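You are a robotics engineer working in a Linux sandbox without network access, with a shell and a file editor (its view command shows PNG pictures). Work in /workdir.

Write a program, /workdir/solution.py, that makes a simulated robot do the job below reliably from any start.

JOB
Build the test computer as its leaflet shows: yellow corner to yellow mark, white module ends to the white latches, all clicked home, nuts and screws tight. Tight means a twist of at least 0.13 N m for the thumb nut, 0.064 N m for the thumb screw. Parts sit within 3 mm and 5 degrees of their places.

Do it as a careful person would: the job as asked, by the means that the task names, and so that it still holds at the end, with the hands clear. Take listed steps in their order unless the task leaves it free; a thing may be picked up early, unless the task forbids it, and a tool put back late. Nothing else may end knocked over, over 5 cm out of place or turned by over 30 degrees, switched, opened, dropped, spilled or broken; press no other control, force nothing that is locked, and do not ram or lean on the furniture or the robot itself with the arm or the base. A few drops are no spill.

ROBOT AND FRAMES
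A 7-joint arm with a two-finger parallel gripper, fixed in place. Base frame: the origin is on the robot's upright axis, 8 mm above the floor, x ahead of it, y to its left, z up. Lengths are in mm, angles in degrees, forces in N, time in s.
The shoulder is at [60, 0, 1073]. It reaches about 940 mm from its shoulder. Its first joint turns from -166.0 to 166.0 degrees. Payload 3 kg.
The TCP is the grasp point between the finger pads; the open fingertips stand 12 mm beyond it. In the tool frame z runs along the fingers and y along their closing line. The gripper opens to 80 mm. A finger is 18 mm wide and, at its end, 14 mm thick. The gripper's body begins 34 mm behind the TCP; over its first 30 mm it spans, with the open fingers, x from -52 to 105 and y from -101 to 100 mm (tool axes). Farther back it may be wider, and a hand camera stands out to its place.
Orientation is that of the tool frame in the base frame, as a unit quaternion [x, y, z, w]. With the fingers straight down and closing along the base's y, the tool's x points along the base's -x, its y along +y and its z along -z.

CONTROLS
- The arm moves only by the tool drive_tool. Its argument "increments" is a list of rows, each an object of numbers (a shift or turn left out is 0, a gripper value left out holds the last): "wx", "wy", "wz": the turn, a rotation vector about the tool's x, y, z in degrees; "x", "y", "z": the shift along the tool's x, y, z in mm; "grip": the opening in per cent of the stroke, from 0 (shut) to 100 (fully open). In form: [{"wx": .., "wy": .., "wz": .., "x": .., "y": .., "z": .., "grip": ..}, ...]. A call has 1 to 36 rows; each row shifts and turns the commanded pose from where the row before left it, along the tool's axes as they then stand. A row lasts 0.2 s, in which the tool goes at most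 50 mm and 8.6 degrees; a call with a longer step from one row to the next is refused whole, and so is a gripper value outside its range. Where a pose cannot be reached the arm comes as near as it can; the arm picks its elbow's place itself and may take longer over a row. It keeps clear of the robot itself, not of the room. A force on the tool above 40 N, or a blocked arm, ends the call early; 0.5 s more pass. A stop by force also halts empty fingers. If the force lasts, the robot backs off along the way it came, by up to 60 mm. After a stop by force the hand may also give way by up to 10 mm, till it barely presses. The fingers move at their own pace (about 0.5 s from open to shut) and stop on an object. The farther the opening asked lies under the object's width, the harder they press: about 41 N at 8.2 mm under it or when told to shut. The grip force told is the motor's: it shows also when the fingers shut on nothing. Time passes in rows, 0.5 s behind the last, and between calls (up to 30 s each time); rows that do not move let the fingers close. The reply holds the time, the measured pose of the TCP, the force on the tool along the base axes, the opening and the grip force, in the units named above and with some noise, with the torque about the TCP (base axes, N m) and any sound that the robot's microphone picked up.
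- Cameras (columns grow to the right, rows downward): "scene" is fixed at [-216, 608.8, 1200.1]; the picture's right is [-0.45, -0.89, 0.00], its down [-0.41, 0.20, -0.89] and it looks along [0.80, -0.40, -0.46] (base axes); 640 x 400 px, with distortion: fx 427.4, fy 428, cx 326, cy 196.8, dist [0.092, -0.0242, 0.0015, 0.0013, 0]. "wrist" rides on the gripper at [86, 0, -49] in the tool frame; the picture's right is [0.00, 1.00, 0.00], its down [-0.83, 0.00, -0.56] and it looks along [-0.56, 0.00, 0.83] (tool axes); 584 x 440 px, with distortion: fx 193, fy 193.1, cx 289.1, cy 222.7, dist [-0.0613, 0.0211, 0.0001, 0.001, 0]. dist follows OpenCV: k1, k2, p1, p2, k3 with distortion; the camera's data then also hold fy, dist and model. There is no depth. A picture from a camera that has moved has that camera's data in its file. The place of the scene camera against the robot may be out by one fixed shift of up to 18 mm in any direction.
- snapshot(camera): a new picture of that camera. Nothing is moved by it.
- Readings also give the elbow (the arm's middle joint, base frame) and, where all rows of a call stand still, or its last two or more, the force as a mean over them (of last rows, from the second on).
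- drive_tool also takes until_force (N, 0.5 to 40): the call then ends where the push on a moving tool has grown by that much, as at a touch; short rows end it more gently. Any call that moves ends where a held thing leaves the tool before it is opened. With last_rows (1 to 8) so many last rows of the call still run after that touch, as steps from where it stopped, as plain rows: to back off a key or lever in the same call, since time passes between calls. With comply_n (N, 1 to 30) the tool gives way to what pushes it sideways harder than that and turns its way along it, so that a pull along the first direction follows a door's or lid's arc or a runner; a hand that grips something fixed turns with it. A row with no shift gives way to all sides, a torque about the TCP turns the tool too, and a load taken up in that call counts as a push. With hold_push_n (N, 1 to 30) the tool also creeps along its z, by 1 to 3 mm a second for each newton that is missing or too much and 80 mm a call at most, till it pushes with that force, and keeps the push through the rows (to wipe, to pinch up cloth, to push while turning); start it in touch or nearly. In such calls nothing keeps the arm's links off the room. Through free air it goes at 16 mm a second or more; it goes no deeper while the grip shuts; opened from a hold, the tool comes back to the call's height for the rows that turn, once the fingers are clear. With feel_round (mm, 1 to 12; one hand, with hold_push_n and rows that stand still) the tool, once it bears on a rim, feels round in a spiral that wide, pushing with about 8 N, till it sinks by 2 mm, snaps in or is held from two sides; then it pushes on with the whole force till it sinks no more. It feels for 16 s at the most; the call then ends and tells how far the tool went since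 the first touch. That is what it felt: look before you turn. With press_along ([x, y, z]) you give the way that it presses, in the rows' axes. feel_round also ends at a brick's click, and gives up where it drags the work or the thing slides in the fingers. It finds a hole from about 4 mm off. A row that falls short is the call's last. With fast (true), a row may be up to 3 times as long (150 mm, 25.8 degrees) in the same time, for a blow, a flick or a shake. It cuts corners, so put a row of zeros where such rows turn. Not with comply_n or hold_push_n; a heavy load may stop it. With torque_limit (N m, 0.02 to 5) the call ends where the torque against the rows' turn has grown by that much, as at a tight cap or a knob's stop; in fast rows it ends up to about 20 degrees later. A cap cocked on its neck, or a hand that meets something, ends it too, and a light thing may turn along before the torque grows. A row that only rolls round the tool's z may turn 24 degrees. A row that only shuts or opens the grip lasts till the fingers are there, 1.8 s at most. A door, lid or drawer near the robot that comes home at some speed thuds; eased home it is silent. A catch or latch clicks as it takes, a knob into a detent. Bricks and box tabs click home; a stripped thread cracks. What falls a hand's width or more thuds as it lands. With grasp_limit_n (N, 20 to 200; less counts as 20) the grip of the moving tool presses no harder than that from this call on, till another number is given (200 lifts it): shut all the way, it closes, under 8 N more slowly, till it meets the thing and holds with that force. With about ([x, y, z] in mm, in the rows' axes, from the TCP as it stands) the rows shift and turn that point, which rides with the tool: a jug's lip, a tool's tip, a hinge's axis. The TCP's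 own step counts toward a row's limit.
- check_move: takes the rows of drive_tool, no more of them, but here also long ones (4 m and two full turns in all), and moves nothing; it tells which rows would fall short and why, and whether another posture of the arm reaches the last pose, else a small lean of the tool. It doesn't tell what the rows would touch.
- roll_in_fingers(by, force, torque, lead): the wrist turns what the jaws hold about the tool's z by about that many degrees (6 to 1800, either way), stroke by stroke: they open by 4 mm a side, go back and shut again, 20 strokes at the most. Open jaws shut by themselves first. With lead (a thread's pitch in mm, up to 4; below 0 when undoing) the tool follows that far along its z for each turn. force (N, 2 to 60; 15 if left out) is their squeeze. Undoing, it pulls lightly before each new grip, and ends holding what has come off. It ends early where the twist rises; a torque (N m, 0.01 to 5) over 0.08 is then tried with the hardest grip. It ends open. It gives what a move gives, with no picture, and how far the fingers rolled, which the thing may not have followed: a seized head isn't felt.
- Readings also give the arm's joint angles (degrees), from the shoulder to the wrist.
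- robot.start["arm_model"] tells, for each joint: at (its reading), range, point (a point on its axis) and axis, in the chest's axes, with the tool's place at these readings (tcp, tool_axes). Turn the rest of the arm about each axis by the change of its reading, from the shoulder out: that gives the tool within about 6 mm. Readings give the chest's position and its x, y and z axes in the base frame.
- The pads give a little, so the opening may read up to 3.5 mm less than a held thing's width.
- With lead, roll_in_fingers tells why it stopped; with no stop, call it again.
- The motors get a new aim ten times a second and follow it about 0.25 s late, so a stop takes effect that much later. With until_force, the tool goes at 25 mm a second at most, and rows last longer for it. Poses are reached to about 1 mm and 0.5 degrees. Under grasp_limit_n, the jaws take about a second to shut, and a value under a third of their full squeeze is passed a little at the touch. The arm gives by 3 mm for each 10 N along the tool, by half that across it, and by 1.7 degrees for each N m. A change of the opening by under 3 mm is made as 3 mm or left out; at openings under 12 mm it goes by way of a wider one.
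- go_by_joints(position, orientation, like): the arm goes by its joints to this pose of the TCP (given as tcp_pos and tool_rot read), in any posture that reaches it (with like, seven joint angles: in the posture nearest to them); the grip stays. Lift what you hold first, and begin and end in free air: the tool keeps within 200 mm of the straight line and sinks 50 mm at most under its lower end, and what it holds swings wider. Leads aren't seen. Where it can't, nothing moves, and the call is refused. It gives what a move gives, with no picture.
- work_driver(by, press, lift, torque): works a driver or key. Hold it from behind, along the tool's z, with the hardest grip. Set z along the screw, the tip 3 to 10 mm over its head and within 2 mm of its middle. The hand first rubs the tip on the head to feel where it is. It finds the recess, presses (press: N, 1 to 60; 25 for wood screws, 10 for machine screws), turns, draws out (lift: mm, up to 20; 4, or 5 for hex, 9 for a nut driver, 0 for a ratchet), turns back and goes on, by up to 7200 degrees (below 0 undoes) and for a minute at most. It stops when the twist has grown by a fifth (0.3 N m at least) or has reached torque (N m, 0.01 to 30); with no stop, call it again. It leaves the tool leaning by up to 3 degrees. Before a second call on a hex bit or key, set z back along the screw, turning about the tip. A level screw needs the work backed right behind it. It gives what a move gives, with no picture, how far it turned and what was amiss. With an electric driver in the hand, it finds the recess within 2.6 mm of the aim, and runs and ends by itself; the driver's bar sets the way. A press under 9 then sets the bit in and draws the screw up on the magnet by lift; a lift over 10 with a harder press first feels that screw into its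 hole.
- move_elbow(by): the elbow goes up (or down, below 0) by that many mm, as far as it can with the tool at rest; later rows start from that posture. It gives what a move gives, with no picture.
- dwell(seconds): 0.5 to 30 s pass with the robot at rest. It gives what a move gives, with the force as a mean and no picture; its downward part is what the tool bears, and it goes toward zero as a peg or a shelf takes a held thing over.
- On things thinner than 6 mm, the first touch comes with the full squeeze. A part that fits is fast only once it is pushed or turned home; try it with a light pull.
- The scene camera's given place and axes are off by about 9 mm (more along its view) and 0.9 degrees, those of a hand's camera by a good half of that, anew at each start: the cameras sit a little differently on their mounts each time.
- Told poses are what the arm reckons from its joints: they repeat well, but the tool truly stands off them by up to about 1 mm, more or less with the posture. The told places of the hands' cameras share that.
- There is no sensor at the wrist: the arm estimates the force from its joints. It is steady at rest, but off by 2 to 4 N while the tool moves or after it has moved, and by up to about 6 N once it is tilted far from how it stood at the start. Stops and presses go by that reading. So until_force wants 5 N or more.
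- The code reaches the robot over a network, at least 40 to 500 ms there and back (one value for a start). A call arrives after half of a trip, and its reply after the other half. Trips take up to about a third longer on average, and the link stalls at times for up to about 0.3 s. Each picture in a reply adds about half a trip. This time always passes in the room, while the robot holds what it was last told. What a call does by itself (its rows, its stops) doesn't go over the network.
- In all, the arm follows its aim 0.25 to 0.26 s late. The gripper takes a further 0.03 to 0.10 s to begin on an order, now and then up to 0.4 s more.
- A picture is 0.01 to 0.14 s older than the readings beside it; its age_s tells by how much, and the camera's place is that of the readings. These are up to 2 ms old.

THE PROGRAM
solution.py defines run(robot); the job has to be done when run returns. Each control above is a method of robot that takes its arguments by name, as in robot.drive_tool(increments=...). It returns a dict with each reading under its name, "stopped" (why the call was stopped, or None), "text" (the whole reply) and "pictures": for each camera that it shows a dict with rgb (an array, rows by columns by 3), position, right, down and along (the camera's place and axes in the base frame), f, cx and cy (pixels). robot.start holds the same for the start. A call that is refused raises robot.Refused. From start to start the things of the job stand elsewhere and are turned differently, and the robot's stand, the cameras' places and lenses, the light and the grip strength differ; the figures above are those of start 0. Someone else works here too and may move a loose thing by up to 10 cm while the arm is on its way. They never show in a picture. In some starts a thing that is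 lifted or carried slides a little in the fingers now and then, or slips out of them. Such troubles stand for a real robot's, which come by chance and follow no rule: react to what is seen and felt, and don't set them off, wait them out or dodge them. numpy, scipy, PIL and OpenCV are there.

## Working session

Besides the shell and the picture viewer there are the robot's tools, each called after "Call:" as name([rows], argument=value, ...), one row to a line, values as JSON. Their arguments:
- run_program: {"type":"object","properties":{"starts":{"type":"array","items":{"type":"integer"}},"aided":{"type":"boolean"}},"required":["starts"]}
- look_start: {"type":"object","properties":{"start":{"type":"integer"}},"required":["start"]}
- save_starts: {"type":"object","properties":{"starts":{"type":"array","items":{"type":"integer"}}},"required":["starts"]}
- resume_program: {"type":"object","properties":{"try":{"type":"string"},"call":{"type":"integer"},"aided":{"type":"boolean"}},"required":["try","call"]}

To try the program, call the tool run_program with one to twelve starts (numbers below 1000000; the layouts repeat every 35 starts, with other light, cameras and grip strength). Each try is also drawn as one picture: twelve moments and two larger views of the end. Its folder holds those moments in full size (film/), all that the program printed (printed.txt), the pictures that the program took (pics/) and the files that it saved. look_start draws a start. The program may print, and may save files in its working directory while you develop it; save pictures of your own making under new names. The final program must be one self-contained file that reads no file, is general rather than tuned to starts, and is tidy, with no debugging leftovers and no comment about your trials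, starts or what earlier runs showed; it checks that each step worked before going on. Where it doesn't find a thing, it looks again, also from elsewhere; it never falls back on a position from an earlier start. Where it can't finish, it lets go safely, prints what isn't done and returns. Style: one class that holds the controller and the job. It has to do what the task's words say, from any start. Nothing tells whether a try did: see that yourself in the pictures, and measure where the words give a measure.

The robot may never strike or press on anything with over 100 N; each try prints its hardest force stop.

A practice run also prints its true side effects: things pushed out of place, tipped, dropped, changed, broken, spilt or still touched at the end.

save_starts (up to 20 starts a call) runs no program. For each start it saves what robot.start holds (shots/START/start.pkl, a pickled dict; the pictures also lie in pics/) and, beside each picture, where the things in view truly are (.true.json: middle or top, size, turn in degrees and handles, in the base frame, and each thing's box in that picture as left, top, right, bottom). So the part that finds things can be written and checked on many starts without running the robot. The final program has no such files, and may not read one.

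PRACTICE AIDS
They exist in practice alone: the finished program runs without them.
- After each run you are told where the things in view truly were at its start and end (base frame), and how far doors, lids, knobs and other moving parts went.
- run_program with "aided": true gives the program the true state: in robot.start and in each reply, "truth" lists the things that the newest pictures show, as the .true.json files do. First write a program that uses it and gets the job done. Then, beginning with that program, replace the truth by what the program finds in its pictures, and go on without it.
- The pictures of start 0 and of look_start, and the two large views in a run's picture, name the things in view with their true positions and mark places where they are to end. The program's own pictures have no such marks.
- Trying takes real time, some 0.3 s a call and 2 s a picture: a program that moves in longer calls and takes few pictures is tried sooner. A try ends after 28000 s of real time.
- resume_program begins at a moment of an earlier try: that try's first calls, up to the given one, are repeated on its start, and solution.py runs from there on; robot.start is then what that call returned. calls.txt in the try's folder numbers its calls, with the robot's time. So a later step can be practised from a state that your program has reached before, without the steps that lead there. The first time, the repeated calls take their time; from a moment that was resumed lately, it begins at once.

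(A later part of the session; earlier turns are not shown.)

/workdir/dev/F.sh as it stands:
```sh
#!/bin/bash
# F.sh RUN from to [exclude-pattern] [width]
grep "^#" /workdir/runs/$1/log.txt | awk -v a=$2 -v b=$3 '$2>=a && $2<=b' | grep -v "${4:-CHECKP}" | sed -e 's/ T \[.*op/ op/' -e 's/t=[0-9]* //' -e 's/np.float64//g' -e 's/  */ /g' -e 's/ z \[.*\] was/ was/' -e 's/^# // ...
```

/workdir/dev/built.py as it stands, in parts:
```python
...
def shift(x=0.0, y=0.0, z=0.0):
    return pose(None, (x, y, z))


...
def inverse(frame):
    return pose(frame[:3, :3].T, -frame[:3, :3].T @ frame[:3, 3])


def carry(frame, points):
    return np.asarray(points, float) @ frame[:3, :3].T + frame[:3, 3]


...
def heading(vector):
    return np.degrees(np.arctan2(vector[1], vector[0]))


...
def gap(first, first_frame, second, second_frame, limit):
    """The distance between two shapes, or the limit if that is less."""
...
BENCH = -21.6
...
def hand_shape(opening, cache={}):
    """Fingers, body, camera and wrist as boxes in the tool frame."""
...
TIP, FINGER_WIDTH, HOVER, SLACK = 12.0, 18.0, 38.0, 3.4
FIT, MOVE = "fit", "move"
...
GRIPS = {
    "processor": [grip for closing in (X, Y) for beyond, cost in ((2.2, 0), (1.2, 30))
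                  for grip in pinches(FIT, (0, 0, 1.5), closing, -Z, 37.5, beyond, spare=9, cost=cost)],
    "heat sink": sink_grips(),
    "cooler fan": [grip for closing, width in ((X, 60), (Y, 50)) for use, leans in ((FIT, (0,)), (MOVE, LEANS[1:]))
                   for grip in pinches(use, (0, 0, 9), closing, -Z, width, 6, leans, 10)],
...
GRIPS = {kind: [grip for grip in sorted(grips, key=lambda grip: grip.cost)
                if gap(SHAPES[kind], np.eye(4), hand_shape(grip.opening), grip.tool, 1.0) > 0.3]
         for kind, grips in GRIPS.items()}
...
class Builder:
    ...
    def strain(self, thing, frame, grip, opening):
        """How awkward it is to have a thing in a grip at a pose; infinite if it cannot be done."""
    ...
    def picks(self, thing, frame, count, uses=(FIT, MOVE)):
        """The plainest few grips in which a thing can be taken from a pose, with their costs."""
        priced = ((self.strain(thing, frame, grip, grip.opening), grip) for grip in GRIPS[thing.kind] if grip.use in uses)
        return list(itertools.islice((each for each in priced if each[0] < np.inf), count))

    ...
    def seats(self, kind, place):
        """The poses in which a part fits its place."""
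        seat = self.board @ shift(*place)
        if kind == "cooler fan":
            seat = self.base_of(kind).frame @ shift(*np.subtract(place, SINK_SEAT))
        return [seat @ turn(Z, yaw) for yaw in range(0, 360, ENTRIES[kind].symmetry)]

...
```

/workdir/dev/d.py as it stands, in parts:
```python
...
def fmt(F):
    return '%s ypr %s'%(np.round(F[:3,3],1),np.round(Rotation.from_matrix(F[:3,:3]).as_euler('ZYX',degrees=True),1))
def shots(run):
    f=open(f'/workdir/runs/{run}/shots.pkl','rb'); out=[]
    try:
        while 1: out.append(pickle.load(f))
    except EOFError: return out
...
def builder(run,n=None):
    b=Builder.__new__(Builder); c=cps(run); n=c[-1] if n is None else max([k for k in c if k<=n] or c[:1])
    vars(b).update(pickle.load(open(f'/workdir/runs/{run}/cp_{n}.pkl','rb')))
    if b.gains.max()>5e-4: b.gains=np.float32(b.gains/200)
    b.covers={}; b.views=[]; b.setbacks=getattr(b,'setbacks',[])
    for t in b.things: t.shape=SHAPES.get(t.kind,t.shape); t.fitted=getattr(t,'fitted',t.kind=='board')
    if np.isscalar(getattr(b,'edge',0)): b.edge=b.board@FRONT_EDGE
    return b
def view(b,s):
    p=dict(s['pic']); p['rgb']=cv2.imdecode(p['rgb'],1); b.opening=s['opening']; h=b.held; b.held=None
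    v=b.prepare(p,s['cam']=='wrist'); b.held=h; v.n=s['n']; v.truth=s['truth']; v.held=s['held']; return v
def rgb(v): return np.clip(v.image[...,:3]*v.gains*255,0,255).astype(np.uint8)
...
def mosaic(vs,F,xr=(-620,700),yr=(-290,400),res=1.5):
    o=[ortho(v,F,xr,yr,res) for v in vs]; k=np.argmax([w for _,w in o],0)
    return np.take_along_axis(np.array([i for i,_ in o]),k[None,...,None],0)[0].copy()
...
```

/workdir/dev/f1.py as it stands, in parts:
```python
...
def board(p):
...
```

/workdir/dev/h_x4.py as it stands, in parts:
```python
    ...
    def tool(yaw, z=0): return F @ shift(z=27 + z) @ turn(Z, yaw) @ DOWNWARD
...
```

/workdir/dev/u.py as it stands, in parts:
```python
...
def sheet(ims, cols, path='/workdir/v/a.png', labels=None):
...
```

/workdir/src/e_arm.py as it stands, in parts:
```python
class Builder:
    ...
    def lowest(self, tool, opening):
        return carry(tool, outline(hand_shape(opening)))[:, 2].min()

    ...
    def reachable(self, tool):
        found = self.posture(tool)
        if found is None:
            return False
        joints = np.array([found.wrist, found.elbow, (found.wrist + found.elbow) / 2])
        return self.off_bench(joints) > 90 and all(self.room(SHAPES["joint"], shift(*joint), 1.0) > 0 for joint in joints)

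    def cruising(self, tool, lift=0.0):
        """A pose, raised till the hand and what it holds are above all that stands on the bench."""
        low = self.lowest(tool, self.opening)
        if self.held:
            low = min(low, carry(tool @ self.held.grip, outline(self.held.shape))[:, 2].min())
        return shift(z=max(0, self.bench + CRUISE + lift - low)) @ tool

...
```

```bash
cd /workdir; dev/F.sh 034_start36 860 950 CHECKP 200; grep -E "^(88[6-9]|89[0-6]) " runs/034_start36/log.txt | cut -c1-420
```

```text
860 press [-0.1 0.5 3.7] ypr [-0.1 -0. 0.4] F [-1.41, -0.97, 13.96] op 1.4 {}
861 press [0.1 0.2 2.8] ypr [-0.1 0. 0.5] F [-0.43, -1.34, 17.15] op 1.4 {}
862 press [0. 0.3 0.4] ypr [-0.1 0. 0.5] F [-0.44, -1.89, 19.3] op 1.4 {'heard': 'snap'}
863 press [ 0.1 0.3 -0.1] ypr [-0.1 0. 0.5] F [-0.41, -1.85, 19.55] op 1.4 {}
864 press [ 0.1 0.2 -0.4] ypr [-0.1 0.1 0.3] F [-0.03, 0.82, 22.7] op 1.4 {}
865 press [-0. 0.4 -0.5] ypr [-0.1 0.1 0.4] F [-0.99, -0.77, 26.81] op 1.4 {}
866 eased [-0.1 0.3 -0.5] ypr [-0.1 0. 0.3] F [0.27, -1.42, 2.37] op 1.4 {}
877 INSPECT network card 2.45 [-0.1 -0.3 -0. ] ypr [-0.1 -0.2 -0.2] ERR [ 1.7 -1.7 -0.4] yaw -49.0 tilt 0 z [767.0, 836.0]
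887 close graphics card 2.21 [-224.1 45. -5.9] ypr [104.9 -86.9 74.5]
887 level 1.08 [2.9 3.2]
887 PLAN graphics card move 373 [ 7. 90. 68.2] ypr [-90. 0. 90.] -> [-450.9 -152. -8.8] ypr [ -0.4 -90. 90.4]
891 hover graphics card 1.02 2.21 [0. 0.3 0.2] ERR [ 1.8 -1.1 -0.7] yaw 51.0 tilt 89 z [742.0, 773.0]
892 MISHAP stopped in row 8: the force on the tool passed its limit at 40 N (the readings are from after the stop); the commanded pose is now the measured one ['carry_out', 'pick', 'settle', 'glide', 
903 close graphics card 2.0 [-223.9 44.9 -6. ] ypr [106. -86.7 73.4]
903 level 1.17 [2.5 3.3]
903 PLAN graphics card move 415 [14. 77.8 53. ] ypr [ 0. -90. 0.] -> [-450.9 -152. -8.8] ypr [ -0.4 -90. 90.4]
906 hover graphics card 2.86 2.0 [ 0.7 0.2 -0.2] ERR [ 1.9 -1.2 -0.6] yaw 51.0 tilt 89 z [742.0, 773.0]
908 closed 1.1 want 1.5 44.0 [0.1, 0.5, 2.1]
911 in hand graphics card 1.1 False [(0.26, '0.1 0.3 1.2d'), (0.27, '0.1 0.3 1.7d')] ERR [ 2.2 -1.2 0.9] yaw 51.0 tilt 89 was ERR [ 2. -0.8 1.7] y
914 in hand graphics card 1.1 False [(0.24, '0.0 0.1 -0.0d'), (0.25, '-0.1 0.1 0.8d')] ERR [ 1.1 -0. 1.6] yaw -86.0 tilt 91 was ERR [ 1.1 -0. 1.7] y
919 touch [-0.6 0.2 -0. ] ypr [-0.1 -0. -0.1] F [-0.44, 0.89, 5.92] op 1.1 {}
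932 close graphics card 2.04 [-451. -151.2 -8.5] ypr [-118.5 -89.9 -151.5]
932 level 2.03 [0.1 0.1]
932 PLAN graphics card fit 161 [-6. 0. 57.8] ypr [-90. 0. 180.] -> [-58. 45. 3.] ypr [0. 0. 0.]
932 GO HOME
935 MISHAP a pose is out of reach ['carry_out', 'pick', 'travel']
945 close graphics card 2.66 [-451. -151.2 -8.8] ypr [155.6 -89.8 -65.6]
945 level 2.63 [0.2 0.3]
945 PLAN graphics card fit 221 [-6. 0. 57.8] ypr [-90. 0. 180.] -> [-58. 45. 3.] ypr [0. 0. 0.]
945 GO HOME
948 MISHAP a pose is out of reach ['carry_out', 'pick', 'travel']
886 [1954] drive_tool {'increments': '9 rows grip 100.0'} -> {'t': 1872.6, 'tcp_pos': [351.3, 576.7, 842.3], 'force': [-0.5, -1.5, 2.8], 'mean force': [-0.4, -1.03, 2.14], 'ft_torque': [0.21, -0.14, -0.01], 'opening': 80.1, 'grip_force': 0.0, 'joint angles': [47.4, 35.7, 17.0, 104.9, -15.4, 41.5, 16.9]}
887 [1955] snapshot {'camera': 'wrist'} -> {}
888 [1962] check_move {'increments': '24 rows grip None'} -> {'every row is in reach': ''}
889 [1965] drive_tool {'increments': '26 rows grip 14.375'} -> {'t': 1884.8, 'tcp_pos': [358.4, 421.7, 808.6], 'force': [0.2, -0.1, 1.9], 'mean force': [0.33, -0.38, 1.93], 'ft_torque': [0.06, -0.02, -0.02], 'opening': 11.8, 'grip_force': 0.1, 'joint angles': [8.5, 32.6, 43.2, 129.0, -39.5, 36.1, -138.2]}
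890 [1966] move_elbow {'by': 300} -> {'t': 1886.8, 'tcp_pos': [358.1, 421.8, 808.5], 'force': [-0.4, -0.4, 2.1], 'ft_torque': [0.08, -0.08, 0.05], 'opening': 11.8, 'grip_force': 0.0, 'joint angles': [51.5, 23.2, 3.0, 131.4, -2.2, 28.6, -163.8], 'out of reach, approached as far as the arm can': 'row 1'}
891 [1967] snapshot {'camera': 'wrist'} -> {}
892 [1968] drive_tool {'increments': '8 rows grip None', 'until_force': 12} -> {'stopped': 'stopped in row 8: the force on the tool passed its limit at 40 N (the readings are from after the stop); the commanded pose is now the measured one', 't': 1889.9, 'tcp_pos': [357.8, 420.2, 776.8], 'force': [0.0, 0.1, 1.6], 'ft_torque': [0.0, -0.02, 0.04], 'opening': 12.0, 'grip_force': 0.0, 'joint angles': [51.3, 27.7, 3.0, 13
893 [1970] drive_tool {'increments': '5 rows grip None'} -> {'t': 1891.8, 'tcp_pos': [358.9, 421.6, 814.9], 'force': [0.0, -1.7, 0.1], 'ft_torque': [0.24, -0.07, -0.04], 'opening': 11.8, 'grip_force': 0.0, 'joint angles': [50.3, 22.4, 4.1, 131.4, -3.1, 29.4, -163.2], 'stops so far': '1, the hardest at 40 N'}
894 [1970] drive_tool {'increments': '2 rows grip None'} -> {'t': 1893.0, 'tcp_pos': [358.9, 421.7, 814.7], 'force': [0.2, -1.7, 0.4], 'mean force': [0.01, -1.69, 0.3], 'ft_torque': [0.23, -0.05, -0.05], 'opening': 11.8, 'grip_force': 0.1, 'joint angles': [50.3, 22.4, 4.1, 131.4, -3.1, 29.4, -163.2], 'stops so far': '1, the hardest at 40 N'}
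895 [1971] check_move {'increments': '3 rows grip None'} -> {'every row is in reach': ''}
896 [1972] drive_tool {'increments': '5 rows grip 100.0'} -> {'t': 1895.8, 'tcp_pos': [328.5, 439.2, 875.4], 'force': [0.0, -1.0, 1.4], 'mean force': [-0.17, -0.97, 1.88], 'ft_torque': [0.1, 0.05, 0.0], 'opening': 79.8, 'grip_force': 0.0, 'joint angles': [56.4, 11.4, 0.5, 146.7, -10.6, 2.3, -154.0], 'stops so far': '1, the hardest at 40 N'}
```

```bash
cd /workdir; cat dev/d.py dev/ih.py dev/sh.py | head -120; ls runs/034_start36 | head -5; cat runs/034_start36/printed.txt
```

```text
import sys,glob,time; sys.path[:0]=['/workdir/dev']
from u import sheet,zoom,pickle
from built import *
np.set_printoptions(suppress=True,precision=2,linewidth=190)
def fmt(F):
    return '%s ypr %s'%(np.round(F[:3,3],1),np.round(Rotation.from_matrix(F[:3,:3]).as_euler('ZYX',degrees=True),1))
def shots(run):
    f=open(f'/workdir/runs/{run}/shots.pkl','rb'); out=[]
    try:
        while 1: out.append(pickle.load(f))
    except EOFError: return out
def cps(run): return sorted(int(x.split('_')[-1][:-4]) for x in glob.glob(f'/workdir/runs/{run}/cp_*.pkl'))
def builder(run,n=None):
    b=Builder.__new__(Builder); c=cps(run); n=c[-1] if n is None else max([k for k in c if k<=n] or c[:1])
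    vars(b).update(pickle.load(open(f'/workdir/runs/{run}/cp_{n}.pkl','rb')))
    if b.gains.max()>5e-4: b.gains=np.float32(b.gains/200)
    b.covers={}; b.views=[]; b.setbacks=getattr(b,'setbacks',[])
    for t in b.things: t.shape=SHAPES.get(t.kind,t.shape); t.fitted=getattr(t,'fitted',t.kind=='board')
    if np.isscalar(getattr(b,'edge',0)): b.edge=b.board@FRONT_EDGE
    return b
def view(b,s):
    p=dict(s['pic']); p['rgb']=cv2.imdecode(p['rgb'],1); b.opening=s['opening']; h=b.held; b.held=None
    v=b.prepare(p,s['cam']=='wrist'); b.held=h; v.n=s['n']; v.truth=s['truth']; v.held=s['held']; return v
def rgb(v): return np.clip(v.image[...,:3]*v.gains*255,0,255).astype(np.uint8)
def ortho(v,F,xr,yr,res,img=None):
    xs=np.arange(xr[0],xr[1],res); ys=np.arange(yr[1],yr[0],-res)
    P=carry(F,np.stack(list(np.meshgrid(xs,ys))+[np.zeros((len(ys),len(xs)))],-1)); px=project(v,P).astype(np.float32)
    w=cv2.remap(cv2.erode(np.float32(free_range(v,all_pixels(v,1))>500),np.ones((7,7)),borderValue=0),px,None,1)*unit(v.eye[:3,3]-P)[...,2]
    return cv2.remap(rgb(v) if img is None else img,px,None,cv2.INTER_LINEAR),w
def mosaic(vs,F,xr=(-620,700),yr=(-290,400),res=1.5):
    o=[ortho(v,F,xr,yr,res) for v in vs]; k=np.argmax([w for _,w in o],0)
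    return np.take_along_axis(np.array([i for i,_ in o]),k[None,...,None],0)[0].copy()
def draw(v,shape,F,size=300,pad=14,screens=(),marks=True):
    px=project(v,carry(F,outline(shape))); lo=np.maximum(px.min(0)-pad,-20); hi=np.minimum(px.max(0)+pad,(604,460))
    if (hi<=lo).any(): return np.zeros((10,10,3),np.uint8)
    c=(lo+hi)/2; w=max(hi-lo); lo=c-w/2; scale=size/w
    im=zoom(rgb(v),*c,w,w,scale); e=visible_edges(v,shape,F,screens)
    for p,n,cr in zip(e.pixels,e.normal,e.crease):
        q=(p-lo)*scale; t=np.array([n[1],-n[0]])*1.0
        if marks: cv2.line(im,tuple(np.int32((q-t)*16)),tuple(np.int32((q+t)*16)),(0,255,255) if cr else (255,0,255),1,cv2.LINE_AA,4)
    return im
SURVEYS=['010_start0','009_start1','009_start2']+['010_start%d'%k for k in range(3,14)]+['011_start%d'%k for k in (15,22)]+['027_start%d'%k for k in (14,16,17,18,19,20,24,26,27,28,30,32)]
def truths(vs):
    T={}
    for v in vs:
        for t in v.truth or []: T[t['name'],tuple(np.round(np.array(t['centre'])/6))]=t
    out=[]
    for t in T.values():
        if not any(o['name']==t['name'] and norm(np.subtract(o['centre'],t['centre']))<9 for o in out): out.append(t)
    return out
from d import *
ims=[];L=[]
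for a in sys.argv[1:]:
    r,ns=a.split(':'); S={s['n']:s for s in shots(r)}
    for n in map(int,ns.split(',')):
        b=builder(r,n); n=min(S,key=lambda k:abs(k-n)); v=view(b,S[n])
        if v.held: kind,g=v.held; ims.append(draw(v,SHAPES[kind],(v.tool if S[n]['cam']=='wrist' else view(b,S[n-1]).tool)@g,330,pad=25))
        else: ims.append(cv2.resize(rgb(v),(330,249),interpolation=cv2.INTER_AREA))
        L.append(r[9:]+':%d'%n)
sheet(ims,min(4,len(ims)),labels=L)
from d import *
r=sys.argv[1]; b=builder(r,0); N=[int(a) for a in sys.argv[3:]]; S=shots(r); f=float(sys.argv[2])
S=[min(S,key=lambda s:abs(s['n']-n)) for n in N]
sheet([cv2.resize(rgb(view(b,s))[:385],None,fx=f,fy=f,interpolation=cv2.INTER_AREA if f<1 else cv2.INTER_CUBIC) for s in S],min(len(S),int(3/f)),labels=[s['n'] for s in S])
calls.txt
cp_1001.pkl
cp_1030.pkl
cp_1053.pkl
cp_1078.pkl
Not finished (the boot stick cannot be reached). Still to be fitted: boot stick.
```

```bash
cd /workdir/dev; export OMP_NUM_THREADS=1 OPENBLAS_NUM_THREADS=1; cat > t30.py <<'E'
from d import *
import re,ast
def reading(run,n):
    for l in open(f'/workdir/runs/{run}/log.txt'):
        if l.startswith('%d '%n): return ast.literal_eval(l.split(' -> ',1)[1])
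def near(b,tool,op,lim=25):
    out=[]
    for t in b.things:
        if t.frame is not None:
            g=gap(hand_shape(op),tool,t.shape,t.frame,lim)
            if g<lim: out.append((t.kind,round(float(g),1)))
    return out,'bench',round(float(b.lowest(tool,op)-b.bench),1)
if __name__=='__main__':
  for a in sys.argv[1:]:
    run,n=a.split(':'); n=int(n); b=builder(run,n+6)
    s=[s for s in shots(run) if s['n']<=n][-1]; v=view(b,s)
    print(a,reading(run,n)['tcp_pos'],reading(run,n)['joint angles'],'tool in board',fmt(inverse(b.board)@v.tool@shift(z=38)))
    for z in (20,30,38): print('  ',z,near(b,v.tool@shift(z=z),s['opening']))
E
python3 t30.py 034_start36:892 034_start56:1039 034_start56:1250 034_start56:1362; python3 sh.py 034_start36 1 887 891
```

```text
034_start36:892 [357.8, 420.2, 776.8] [51.3, 27.7, 3.0, 130.6, -3.3, 24.8, -163.1] tool in board [-157.6  -45.     6.8] ypr [ 89.3   3.1 179.2]
   20 ([('board', 9.8), ('graphics card', 4.4), ('sound card', 4.0), ('network card', 19.7)], 'bench', 33.5)
   30 ([('board', 2.4), ('graphics card', 2.2), ('sound card', 3.8), ('network card', 16.6)], 'bench', 23.5)
   38 ([('board', 0.9), ('graphics card', 1.7), ('sound card', 2.9), ('network card', 13.7), ('memory module', 24.9)], 'bench', 15.6)
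034_start56:1039 [243.1, 330.0, 760.0] [71.2, 19.5, -5.1, 156.2, 22.0, 4.8, 72.3] tool in board [-271.6  202.8   57.5] ypr [-90.8  19.4 174.6]
   20 ([('leaflet', 24.2)], 'bench', 77.0)
   30 ([('leaflet', 18.0)], 'bench', 67.6)
   38 ([('leaflet', 13.7)], 'bench', 60.1)
034_start56:1250 [345.4, 236.1, 760.0] [-92.9, -25.5, 146.4, 152.0, 65.5, 15.1, -55.8] tool in board [-272.4  201.9   58.5] ypr [-90.9  19.2 174.5]
   20 ([], 'bench', 77.9)
   30 ([('leaflet', 19.5)], 'bench', 68.5)
   38 ([('leaflet', 15.2)], 'bench', 61.0)
034_start56:1362 [293.9, 283.9, 760.2] [-75.5, -27.5, 140.9, 151.7, 70.5, 18.0, -48.1] tool in board [-272.3  201.6   58.5] ypr [-90.9  19.5 174.4]
   20 ([], 'bench', 77.8)
   30 ([('leaflet', 19.7)], 'bench', 68.4)
   38 ([('leaflet', 15.3)], 'bench', 60.9)
```

View /workdir/v/a.png

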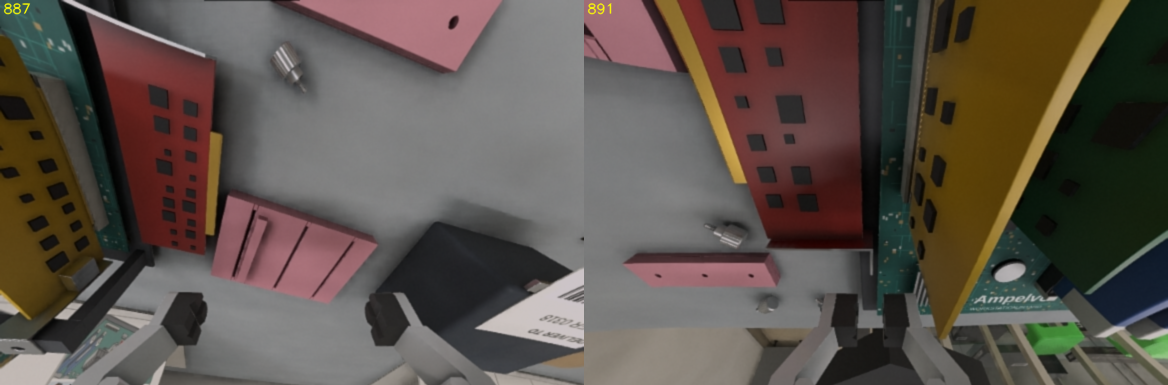

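```bash
cd /workdir; python3 dev/L.py 034_start56 900 | cut -c1-330 | head -50; grep -E "^(103[3-9]|1040) " runs/034_start56/log.txt | cut -c1-520
```

```text
I1.8(0.3,-0.6,0.6)z0.4 cp906
916:screw1.52@-300,156,-15 MOVE161(-8,0,17;180,-76,0)->-316,-150 h1.55 c12.8/13.8 cp937
946:screw1.29@-316,-150,-15 FIT138(-9,0,22;180,41,180)->-138,135 h2.09 c12.5/13.5 966:p2e(-0.3,0.5,4.8) r r T T I0.7(0.1,0.3,-1.0)z-0.3 cp990
1000:screw1.7@-121,-159,-15 1011:screw1.51@-207,136,-15 cp1017
1026:screw1.24@-85,-149,-15 1036:screw1.26@-207,135,-15 1039:! row 8: the force on the tool passed its limit at 40 N (the readings are from after the stop)[shove, settle, glide, drive] cp1041
1050:screw1.51@-85,-149,-15 1059:screw1.21@-207,136,-15 cp1065
1075:screw1.2@-43,-140,-15 1084:screw1.22@-207,136,-15 cp1090
1097:SHORT 8 row 8 (row 8: the arm can't take that pose from this posture; short by 22.0 mm and 6.0 degrees; anothe 1101:screw1.33@-7,-134,-14 1111:screw1.07@-206,136,-15 cp1117
1126:screw1.33@-207,136,-15 1135:screw1.14@-44,-134,-14 cp1141
1150:screw1.28@-42,-133,-14 1159:screw1.32@-207,135,-14 1168:screw1.3@-207,135,-14 cp1174
1183:screw1.24@2,-138,-15 1192:screw1.18@-207,135,-14 cp1198
1207:screw1.34@-41,-143,-15 1219:screw1.3@-207,135,-14 cp1225
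1235:screw1.47@1,-148,-15 1247:screw1.3@-207,135,-14 1250:! row 8: the force on the tool passed its limit at 40 N (the readings are from after the stop)[shove, settle, glide, drive] cp1252
1262:screw1.57@1,-148,-15 1274:screw1.31@-207,135,-14 cp1280
1290:screw1.52@-47,-148,-15 1302:screw1.34@-207,135,-14 cp1308
1318:screw1.35@-4,-147,-15 1330:screw1.25@-207,135,-14 cp1336
1346:screw1.61@-49,-147,-15 1358:screw1.57@-207,135,-14 1362:! row 10: the force on the tool passed its limit at 40 N (the readings are from after the stop)[shove, glide, drive] cp1364
1376:screw1.23@-207,135,-14 1387:screw1.52@-18,-148,-15 cp1394
1406:screw1.31@-207,135,-14 1418:screw1.24@-208,135,-14 1429:screw1.39@-18,-148,-15 cp1436
1448:screw1.24@-207,136,-15 1460:screw1.35@-207,136,-15 1471:screw1.57@-18,-148,-15 cp1478
1490:screw0.76@-186,162,-15 1502:screw1.37@-207,136,-16 1513:screw1.41@-18,-148,-15 cp1520
1532:screw1.37@-207,135,-15 1544:screw1.36@-207,135,-15 1555:screw1.53@-18,-148,-15 cp1562
1574:screw1.35@-207,135,-15 1586:screw1.26@-207,135,-15 1597:screw1.4@-18,-148,-15 cp1604
1616:screw1.34@-207,136,-15 1628:screw1.26@-207,135,-15 1639:screw1.49@-18,-148,-15 cp1646
1658:screw1.25@-208,135,-15 1670:screw1.39@-207,135,-15 1681:screw1.41@-18,-148,-15 cp1688
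1700:screw1.29@-207,135,-15 1712:screw1.18@-207,135,-15 1723:screw1.46@-18,-148,-15 cp1730
1742:screw1.29@-208,136,-15 1754:screw1.25@-207,136,-15 1765:screw1.49@-18,-148,-15 cp1772
1784:screw1.33@-207,135,-15 1796:screw1.14@-206,135,-15 1807:screw1.52@-18,-148,-15 cp1814
1826:screw1.3@-207,135,-15 1838:screw1.29@-207,136,-15 1849:screw1.46@-18,-148,-15 cp1856
1868:screw1.35@-207,136,-15 1880:screw1.25@-207,135,-15 1891:screw1.0@-18,-148,-15 cp1898
1910:screw1.31@-207,135,-15 1922:screw1.24@-207,135,-15 1933:screw1.47@-18,-148,-15 cp1940
1952:screw1.38@-208,135,-15 1964:screw1.4@-207,135,-15 1975:screw1.43@-18,-148,-15 cp1982
1994:screw1.16@-207,136,-15 2006:screw1.31@-207,135,-15 2017:screw1.5@-18,-148,-15 cp2024
2024:GIVE UP Traceback (most recent call last): 2027:END [[], [], [], [], [], [], [('screw', (-98.0, 135.0, 64.7)), ('screw', (-58.0, 135.0, 64.7))], [('stick', (5
1033 [2210] snapshot {'camera': 'wrist'} -> {}
1034 [2210] check_move {'increments': '8 rows grip None'} -> {'every row is in reach': ''}
1035 [2211] drive_tool {'increments': '10 rows grip 100.0'} -> {'t': 2053.5, 'tcp_pos': [364.7, 696.0, 862.0], 'force': [-2.0, 0.2, -1.9], 'mean force': [-2.16, 0.72, -2.09], 'ft_torque': [-0.03, -0.06, -0.23], 'opening': 80.0, 'grip_force': 0.0, 'joint angles': [68.7, 44.0, -2.6, 91.6, 0.5, 24.4, 19.4]}
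1036 [2212] snapshot {'camera': 'wrist'} -> {}
1037 [2215] check_move {'increments': '13 rows grip None'} -> {'every row is in reach': ''}
1038 [2217] drive_tool {'increments': '15 rows grip 5.0'} -> {'t': 2059.5, 'tcp_pos': [242.6, 329.9, 797.1], 'force': [1.1, -0.5, -2.3], 'mean force': [1.58, -0.44, -2.47], 'ft_torque': [0.07, 0.24, -0.04], 'opening': 4.8, 'grip_force': 0.1, 'joint angles': [78.4, 11.3, -13.8, 158.6, 15.2, 10.8, 77.7]}
1039 [2218] drive_tool {'increments': '8 rows grip None', 'until_force': 10} -> {'stopped': 'stopped in row 8: the force on the tool passed its limit at 40 N (the readings are from after the stop); the commanded pose is now the measured one', 't': 2061.9, 'tcp_pos': [243.1, 330.0, 760.0], 'force': [-0.4, 0.3, -2.0], 'ft_torque': [0.04, -0.03, 0.04], 'opening': 4.8, 'grip_force': 0.0, 'joint angles': [71.2, 19.5, -5.1, 156.2, 22.0, 4.8, 72.3], 'stops so far': '1, the hardest at 40 N', 'stopped in row 8': 'the force 
1040 [2219] drive_tool {'increments': '5 rows grip None'} -> {'t': 2063.6, 'tcp_pos': [242.9, 330.1, 797.8], 'force': [0.5, -0.8, -2.9], 'ft_torque': [0.06, 0.09, -0.01], 'opening': 4.8, 'grip_force': 0.0, 'joint angles': [78.6, 11.3, -14.0, 158.6, 15.2, 10.9, 77.8], 'stops so far': '1, the hardest at 40 N'}
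```

```bash
cd /workdir; ls runs/034_start56 | grep -v cp_; ls runs/034_start56/film; cat dev/u.py | head -40
```

```text
calls.txt
film
film.png
log.txt
pics
printed.txt
shots.pkl
solution.py
00_0s.png
01_117s.png
02_239s.png
03_592s.png
04_906s.png
05_1313s.png
06_1488s.png
07_1755s.png
08_2067s.png
09_2554s.png
10_2983s.png
11_3550s.png
import pickle, cv2, numpy as np
np.set_printoptions(suppress=True,precision=3,linewidth=170)
def sheet(ims, cols, path='/workdir/v/a.png', labels=None):
    h=max(i.shape[0] for i in ims); w=max(i.shape[1] for i in ims)
    rows=(len(ims)+cols-1)//cols
    out=np.zeros((rows*h,cols*w,3),np.uint8)
    for k,i in enumerate(ims):
        if i.ndim==2: i=np.dstack([i]*3)
        y,x=k//cols*h,k%cols*w
        out[y:y+i.shape[0],x:x+i.shape[1]]=i
        if labels: cv2.putText(out,str(labels[k]),(x+3,y+13),0,0.45,(255,255,0),1,cv2.LINE_AA)
    cv2.imwrite(path,out[:,:,::-1])
def zoom(im,cx,cy,w,h,s):
    M=np.array([[s,0,-(cx-w/2)*s],[0,s,-(cy-h/2)*s]],float)
    return cv2.warpAffine(im,M,(int(w*s),int(h*s)),flags=cv2.INTER_CUBIC)
def grid_ortho(v,F,xr,yr,res,step=10,gain=1.0,lines=True):
    from a_geom import project,carry
    xs=np.arange(xr[0],xr[1],res); ys=np.arange(yr[1],yr[0],-res)
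    P=np.stack(list(np.meshgrid(xs,ys))+[np.zeros((len(ys),len(xs)))],-1)
    o=cv2.remap(v.rgb,project(v,carry(F,P)).astype(np.float32),None,cv2.INTER_CUBIC)
    o=(255*(o/255.)**(1/gain)).astype(np.uint8); g=o.copy()
    for x in np.arange(np.ceil(xr[0]/step)*step,xr[1],step):
        c=int(round((x-xr[0])/res)); cv2.line(g,(c,0),(c,o.shape[0] if lines else 8),(255,255,0),1)
    for y in np.arange(np.ceil(yr[0]/step)*step,yr[1],step):
        c=int(round((yr[1]-y)/res)); cv2.line(g,(0,c),(o.shape[1] if lines else 8,c),(255,255,0),1)
    o=cv2.addWeighted(o,0.72,g,0.28,0)
    for x in np.arange(np.ceil(xr[0]/step)*step,xr[1],step):
        cv2.putText(o,'%d'%x,(int((x-xr[0])/res)-8,o.shape[0]-4),0,0.33,(255,255,0),1,cv2.LINE_AA)
    for y in np.arange(np.ceil(yr[0]/step)*step,yr[1],step):
        cv2.putText(o,'%d'%y,(1,int((yr[1]-y)/res)+3),0,0.33,(255,255,0),1,cv2.LINE_AA)
    return o
```

```bash
cd /workdir/dev; export OMP_NUM_THREADS=1 OPENBLAS_NUM_THREADS=1; cat > t31.py <<'E'
from d import *
run=sys.argv[1]; n=int(sys.argv[2]); b=builder(run,n)
S=[s for s in shots(run) if s['n']<80 and s['cam']=='wrist'][3:]
vs=[view(b,s) for s in S]
m=mosaic(vs,b.board@shift(z=BENCH),(-600,560),(-240,330),1.1)
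print(carry(inverse(b.board),b.shoulder))
for t in b.things:
    if t.frame is not None and not t.fitted: print(t.kind,fmt(inverse(b.board)@t.frame))
cv2.imwrite('/workdir/v/a.png',m[:,:,::-1])
E
python3 t31.py 034_start56 1017
```

```text
[ -18.6  -527.71  304.08]
pedestal [ -18.6 -527.7  304.1] ypr [42.8  0.  -0. ]
flanks [  0.1 250.  -21.6] ypr [  0.2  -0.  -26.8]
other work [  0.8   0.  -21.6] ypr [ 0.2 -0.  -0. ]
leaflet [  1.1 195.6 -21.5] ypr [  0.4  -0.  -26.8]
label feeder [-469.2   74.9  -21.9] ypr [-0. -0. -0.]
screw stand [-289.   -80.9  -21.9] ypr [-179.8    0.     0. ]
card rack [-289.3   64.3  -22. ] ypr [ 0.1 -0.  -0. ]
thumb screw [ -81.3 -148.2  -15.2] ypr [-61.8  90.   38.4]
thumb screw [-206.9  135.7  -15.3] ypr [ -57.6   90.  -124. ]
module tray [258.4  -1.9 -22.2] ypr [-8.8 -0.  -0. ]
stick stand [360.6 -24.2 -22. ] ypr [-156.5    0.     0. ]
boot stick [360.6 -24.2 -17. ] ypr [-156.5    0.     0. ]
processor stand [ 259.7 -150.3  -21.9] ypr [-9.4 -0.  -0. ]
```

View /workdir/v/a.png

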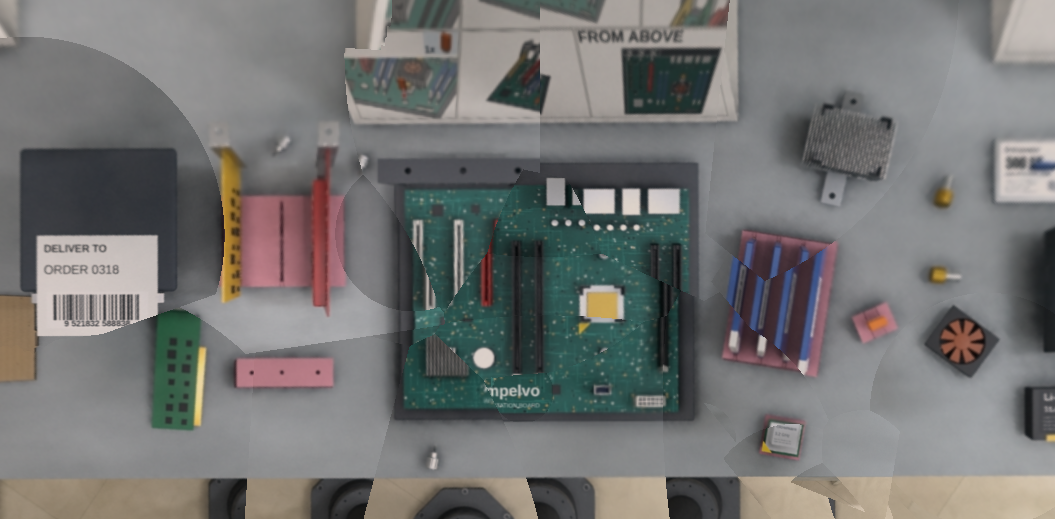

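```bash
cd /workdir/dev; export OMP_NUM_THREADS=1 OPENBLAS_NUM_THREADS=1; cat > t32.py <<'E'
from d import *
from t30 import near
b=builder('034_start56',990)
S=[t for t in b.things if t.kind=='thumb screw' and not t.fitted]
for t in S: print(fmt(inverse(b.board)@t.frame),[(round(c),g.use) for c,g in b.picks(t,t.frame,12)])
t=S[0]
for pl in ((-98,135,64.7),(-58,135,64.7)):
  for g in [g for g in GRIPS[t.kind] if g.use==FIT and abs(g.tool[2,2])<0.9]:
    print(pl,fmt(g.tool))
    for seat in b.seats(t.kind,pl):
        tool=seat@g.tool; c=b.strain(t,seat,g,g.width+SLACK)
        r=[b.reachable(x) for x in (tool,tool@shift(z=-HOVER),b.cruising(shift(z=60)@tool))]
        if any(r): print('   ',round(heading((inverse(b.board)@seat)[:,0])),c,r,near(b,tool,g.width+SLACK,5)[0])
E
python3 t32.py
```

```text
[-121.  -159.8  -15.2] ypr [-61.7  90.   37.3] [(17, 'move'), (17, 'move'), (12, 'move'), (16, 'move'), (57, 'move'), (57, 'move'), (52, 'move'), (52, 'move'), (60, 'move'), (70, 'move'), (99, 'move'), (72, 'move')]
[-206.6  135.   -15.3] ypr [ -57.6   90.  -122.8] [(89, 'move'), (225, 'move'), (109, 'move'), (149, 'move'), (285, 'move'), (169, 'move'), (298, 'move'), (269, 'move')]
(-98, 135, 64.7) [-9.1  0.  21.6] ypr [180.  41. 180.]
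    0 inf [True, True, True] [('board', 0.8), ('network card', -0.4)]
    20 inf [True, True, True] [('board', 0.8), ('network card', -0.8), ('thumb screw', 4.3)]
    40 inf [True, True, True] [('board', 0.8), ('network card', -0.6), ('thumb screw', -0.3)]
    60 inf [True, True, True] [('board', 0.8), ('sound card', -4.7), ('network card', -0.8), ('thumb screw', -2.9)]
    80 inf [True, True, True] [('board', 0.8), ('sound card', 2.7), ('network card', -0.8), ('thumb screw', 4.3)]
    100 inf [True, True, True] [('board', 0.8), ('graphics card', -6.8), ('network card', -0.9)]
    120 inf [True, True, True] [('board', 0.8), ('graphics card', -6.7), ('network card', -0.6), ('memory module', 1.3)]
    140 inf [True, True, True] [('board', 0.8), ('network card', -0.6), ('memory module', 3.2), ('memory module', 4.2)]
    160 inf [True, True, True] [('board', 0.8), ('network card', -0.4)]
    -180 inf [True, True, True] [('board', 0.8), ('network card', -0.3)]
    -160 inf [True, True, True] [('board', 0.8), ('network card', 0.3)]
    -140 inf [True, True, True] [('board', 0.8), ('leaflet', -0.6), ('network card', 1.1)]
    -120 inf [True, False, True] [('board', 0.8), ('leaflet', -14.7), ('network card', 1.3)]
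(-98, 135, 64.7) [-9.1  0.  21.6] ypr [  0. -41. 180.]
    0 inf [True, True, True] [('board', 0.8), ('network card', -0.4)]
    20 inf [True, True, True] [('board', 0.8), ('network card', -0.8), ('thumb screw', 4.3)]
    40 inf [True, True, True] [('board', 0.8), ('network card', -0.6), ('thumb screw', -0.3)]
    60 inf [True, True, True] [('board', 0.8), ('network card', -0.8), ('thumb screw', -2.9)]
    80 inf [True, True, True] [('board', 0.8), ('network card', -0.8), ('thumb screw', 4.3)]
    100 inf [True, True, True] [('board', 0.8), ('network card', -0.9)]
    120 inf [True, True, True] [('board', 0.8), ('network card', -0.6)]
    140 inf [True, True, True] [('board', 0.8), ('network card', -0.6)]
    160 inf [True, True, True] [('board', 0.8), ('network card', -0.4)]
    -180 inf [True, True, True] [('board', 0.8), ('network card', -0.3)]
    -160 inf [True, True, True] [('board', 0.8), ('network card', 0.3)]
    -140 inf [True, True, True] [('board', 0.8), ('leaflet', -0.6), ('network card', 1.1)]
    -120 inf [True, False, True] [('board', 0.8), ('leaflet', -0.7), ('network card', 1.3)]
    -40 inf [True, False, True] [('board', 0.8), ('leaflet', -27.6), ('network card', 1.6), ('thumb screw', -0.7)]
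    -20 inf [True, True, True] [('board', 0.8), ('leaflet', -1.4), ('network card', 0.6), ('thumb screw', 4.2)]
(-98, 135, 64.7) [-9.3  0.  21.3] ypr [180.  46. 180.]
    0 inf [True, True, True] [('board', 0.6), ('network card', -0.6)]
    20 inf [True, True, True] [('board', 0.6), ('network card', -0.6), ('thumb screw', 2.4)]
    40 inf [True, True, True] [('board', 0.6), ('network card', -0.9), ('thumb screw', -1.8)]
    60 inf [True, True, True] [('board', 0.6), ('sound card', -5.7), ('network card', -1.0), ('thumb screw', -2.9)]
    80 inf [True, True, True] [('board', 0.6), ('sound card', 1.7), ('network card', -0.4), ('thumb screw', 4.2)]
    100 inf [True, True, True] [('board', 0.6), ('graphics card', -7.7), ('network card', -0.3)]
    120 inf [True, True, True] [('board', 0.6), ('graphics card', -5.8), ('network card', -0.8), ('memory module', -2.4)]
    140 inf [True, True, True] [('board', 0.6), ('network card', -0.8), ('memory module', -0.6), ('memory module', -1.9)]
    160 inf [True, True, True] [('board', 0.6), ('network card', -1.0)]
    -180 inf [True, True, True] [('board', 0.6), ('network card', -1.0)]
    -160 inf [True, True, True] [('board', 0.6), ('leaflet', 2.0), ('network card', -0.4)]
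    -140 inf [True, True, True] [('board', 0.6), ('leaflet', -8.6), ('network card', 0.9)]
(-98, 135, 64.7) [-9.3  0.  21.3] ypr [  0. -46. 180.]
    0 inf [True, True, True] [('board', 0.6), ('network card', -0.6)]
    20 inf [True, True, True] [('board', 0.6), ('network card', -0.6), ('thumb screw', 2.4)]
    40 inf [True, True, True] [('board', 0.6), ('network card', -0.9), ('thumb screw', -1.8)]
    60 inf [True, True, True] [('board', 0.6), ('network card', -1.0), ('thumb screw', -2.9)]
    80 inf [True, True, True] [('board', 0.6), ('network card', -0.4), ('thumb screw', 4.2)]
    100 inf [True, True, True] [('board', 0.6), ('network card', -0.3)]
    120 inf [True, True, True] [('board', 0.6), ('network card', -0.8)]
    140 inf [True, True, True] [('board', 0.6), ('network card', -0.8)]
    160 inf [True, True, True] [('board', 0.6), ('network card', -1.0)]
    -180 inf [True, True, True] [('board', 0.6), ('network card', -1.0)]
    -160 inf [True, True, True] [('board', 0.6), ('leaflet', 2.0), ('network card', -0.4)]
    -140 inf [True, True, True] [('board', 0.6), ('leaflet', -8.6), ('network card', 0.9)]
    -20 inf [True, True, True] [('board', 0.6), ('leaflet', -4.4), ('network card', -0.0), ('thumb screw', 2.4)]
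(-58, 135, 64.7) [-9.1  0.  21.6] ypr [180.  41. 180.]
    0 inf [True, True, True] [('board', -10.4), ('graphics card', -0.5), ('sound card', -1.9), ('thumb screw', 2.8)]
    20 inf [True, True, True] [('board', 0.8), ('graphics card', -0.7), ('sound card', -1.0)]
    40 inf [True, True, True] [('board', 0.8), ('graphics card', -0.4), ('sound card', -11.9)]
    60 inf [True, True, True] [('board', 0.8), ('graphics card', -0.4), ('sound card', 2.3), ('network card', -3.1)]
    80 inf [True, True, True] [('board', 0.8), ('graphics card', -8.1), ('network card', 3.7)]
    100 inf [True, True, True] [('board', 0.8), ('graphics card', -0.7), ('memory module', 1.3)]
    120 inf [True, True, True] [('board', 0.8), ('graphics card', -0.5), ('memory module', 1.3)]
    140 inf [True, True, True] [('board', 0.8), ('graphics card', -0.2)]
    160 inf [True, True, True] [('board', 0.8), ('graphics card', -0.7)]
    -180 inf [True, True, True] [('board', 0.8), ('graphics card', -0.7)]
    -160 112.55023683235125 [True, True, True] [('board', 0.8), ('graphics card', 0.5)]
    -140 inf [True, True, True] [('board', 0.8), ('leaflet', -0.3), ('graphics card', 1.5)]
    -120 inf [True, False, True] [('board', 0.8), ('leaflet', -14.4), ('graphics card', 1.5)]
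    -20 inf [False, False, True] [('board', 0.8), ('graphics card', 0.9)]
(-58, 135, 64.7) [-9.1  0.  21.6] ypr [  0. -41. 180.]
    0 inf [True, True, True] [('board', 0.8), ('graphics card', -0.5), ('thumb screw', -3.4)]
    20 inf [True, True, True] [('board', 0.8), ('graphics card', -0.7), ('thumb screw', 2.2)]
    40 inf [True, True, True] [('board', 0.8), ('graphics card', -0.4)]
    60 inf [True, True, True] [('board', 0.8), ('graphics card', -0.4)]
    80 inf [True, True, True] [('board', 0.8), ('graphics card', -0.7)]
    100 inf [True, True, True] [('board', 0.8), ('graphics card', -0.7)]
    120 inf [True, True, True] [('board', 0.8), ('graphics card', -0.5)]
    140 inf [True, True, True] [('board', 0.8), ('graphics card', -0.2)]
    160 inf [True, True, True] [('board', 0.8), ('graphics card', -0.7)]
    -180 inf [True, True, True] [('board', 0.8), ('graphics card', -0.7)]
    -160 112.5502368323513 [True, True, True] [('board', 0.8), ('graphics card', 0.5)]
    -140 inf [True, True, True] [('board', 0.8), ('leaflet', -0.3), ('graphics card', 1.5)]
    -120 inf [True, False, True] [('board', 0.8), ('leaflet', -0.4), ('graphics card', 1.5)]
    -40 inf [True, True, True] [('board', 0.8), ('leaflet', -27.4), ('graphics card', 2.0)]
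    -20 inf [True, True, True] [('board', 0.8), ('leaflet', -1.2), ('graphics card', 0.9), ('thumb screw', 2.8)]
(-58, 135, 64.7) [-9.3  0.  21.3] ypr [180.  46. 180.]
    0 inf [True, True, True] [('board', -12.2), ('graphics card', -0.6), ('sound card', -1.9), ('thumb screw', -1.7)]
    20 inf [True, True, True] [('board', 0.6), ('graphics card', -0.6), ('sound card', -2.8)]
    40 inf [True, True, True] [('board', 0.6), ('graphics card', -0.5), ('sound card', -13.6)]
    60 inf [True, True, True] [('board', 0.6), ('graphics card', -0.6), ('sound card', -0.6), ('network card', -6.2)]
    80 inf [True, True, True] [('board', 0.6), ('graphics card', -9.4), ('network card', 2.4)]
    100 inf [True, True, True] [('board', 0.6), ('graphics card', -0.6), ('memory module', -4.7)]
    120 inf [True, True, True] [('board', 0.6), ('graphics card', -0.7), ('memory module', -5.2)]
    140 inf [True, True, True] [('board', 0.6), ('graphics card', -0.6)]
    160 inf [True, True, True] [('board', 0.6), ('graphics card', -0.6)]
    -180 inf [True, True, True] [('board', 0.6), ('graphics card', -0.6)]
    -160 inf [True, True, True] [('board', 0.6), ('leaflet', 2.2), ('graphics card', -0.3)]
    -140 inf [True, True, True] [('board', 0.6), ('leaflet', -8.4), ('graphics card', 1.2)]
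(-58, 135, 64.7) [-9.3  0.  21.3] ypr [  0. -46. 180.]
    0 inf [True, True, True] [('board', 0.6), ('graphics card', -0.6), ('sound card', 4.8), ('thumb screw', -7.5)]
    20 inf [True, True, True] [('board', 0.6), ('graphics card', -0.6), ('sound card', 4.8), ('thumb screw', 2.2)]
    40 inf [True, True, True] [('board', 0.6), ('graphics card', -0.5)]
    60 inf [True, True, True] [('board', 0.6), ('graphics card', -0.6), ('network card', 4.8)]
    80 inf [True, True, True] [('board', 0.6), ('graphics card', -0.6)]
    100 inf [True, True, True] [('board', 0.6), ('graphics card', -0.6)]
    120 inf [True, True, True] [('board', 0.6), ('graphics card', -0.7)]
    140 inf [True, True, True] [('board', 0.6), ('graphics card', -0.6)]
    160 inf [True, True, True] [('board', 0.6), ('graphics card', -0.6)]
    -180 inf [True, True, True] [('board', 0.6), ('graphics card', -0.6)]
    -160 inf [True, True, True] [('board', 0.6), ('leaflet', 2.2), ('graphics card', -0.3)]
    -140 inf [True, True, True] [('board', 0.6), ('leaflet', -8.4), ('graphics card', 1.2)]
    -40 inf [True, False, True] [('board', 0.6), ('leaflet', -36.7), ('graphics card', 1.5)]
    -20 inf [True, True, True] [('board', 0.6), ('leaflet', -7.1), ('graphics card', 0.2), ('thumb screw', 2.8)]
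```

```bash
cd /workdir; python3 dev/L.py 034_start42 150 | cut -c1-300; dev/F.sh 034_start36 1376 1390 CHECKP 200 | head -3;  dev/F.sh 034_start42 360 380 CHECKP 200 | head -3; cd dev; export OMP_NUM_THREADS=1 OPENBLAS_NUM_THREADS=1; cat > sh2.py <<'E'
from d import *
f=float(sys.argv[1]); ims=[];L=[]
for a in sys.argv[2:]:
    r,ns=a.split(':'); b=builder(r,0); S=shots(r)
    for n in map(int,ns.split(',')):
        s=min(S,key=lambda s:abs(s['n']-n)); L.append(r[9:]+':%d'%s['n'])
        ims.append(cv2.resize(rgb(view(b,s))[:330,70:-70],None,fx=f,fy=f,interpolation=cv2.INTER_AREA if f<1 else cv2.INTER_CUBIC))
sheet(ims,min(len(ims),int(3.2/f)),labels=L)
E
python3 sh2.py 1 034_start36:1379,1382,1385 034_start42:370,373,376
```

```text
I2.01(-0.2,0.2,-0.5)z0.0 cp155
164:nut1.54@223,-84,-13 MOVE116(-4,0,23;0,90,0)->-304,-140 h1.6 c16.6/17.6 <thud> 174:! row 15: the held thing left the tool[put_down, travel, find_way, follow, glide, drive] cp175
184:nut1.51@-254,-43,-13 193:nut1.02@-254,-42,-14 MOVE182(-7,3,15;-116,-0,-90)->198,-50 h2.03 c29.5/30.0 203:! row 17: the held thing left the tool[put_down, travel, find_way, follow, glide, drive] cp204
215:nut1.88@456,-142,-13 MOVE162(-6,-2,15;104,0,90)->198,-50 h2.66 c29.5/30.0 cp234
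243:nut1.94@197,-52,-13 FIT97(-7,0,25;180,41,180)->55,-57 h2.19 c16.6/17.7 266:p2e(-0.1,0.2,4.3) I1.49(0.1,0.4,-1.0)z-0.1 cp358
367:nut1.44@-76,82,9 376:nut2.16@-76,82,9 376:GIVE UP Traceback (most recent call last): 378:END [[], [], [('nut', (55.0, 47.0, 15.0))], [('fan', (55.0, -5.0, 44.4))], [('mod', (-7.0, -5.0, 3.0)), ('mod'
1385 close boot stick 0.93 [ 77.1 -133.7 4.8] ypr [-172.9 -1.2 91.1]
1385 level 0.0 [22.3 1.7]
1385 GIVE UP Traceback (most recent call last):
367 close thumb nut 1.44 [-75.7 81.6 8.9] ypr [ 13.7 82.3 101.8]
376 close thumb nut 2.16 [-75.7 82. 8.7] ypr [ 6.1 82.5 94.2]
376 level 0.0 [21.5 7.5]
```

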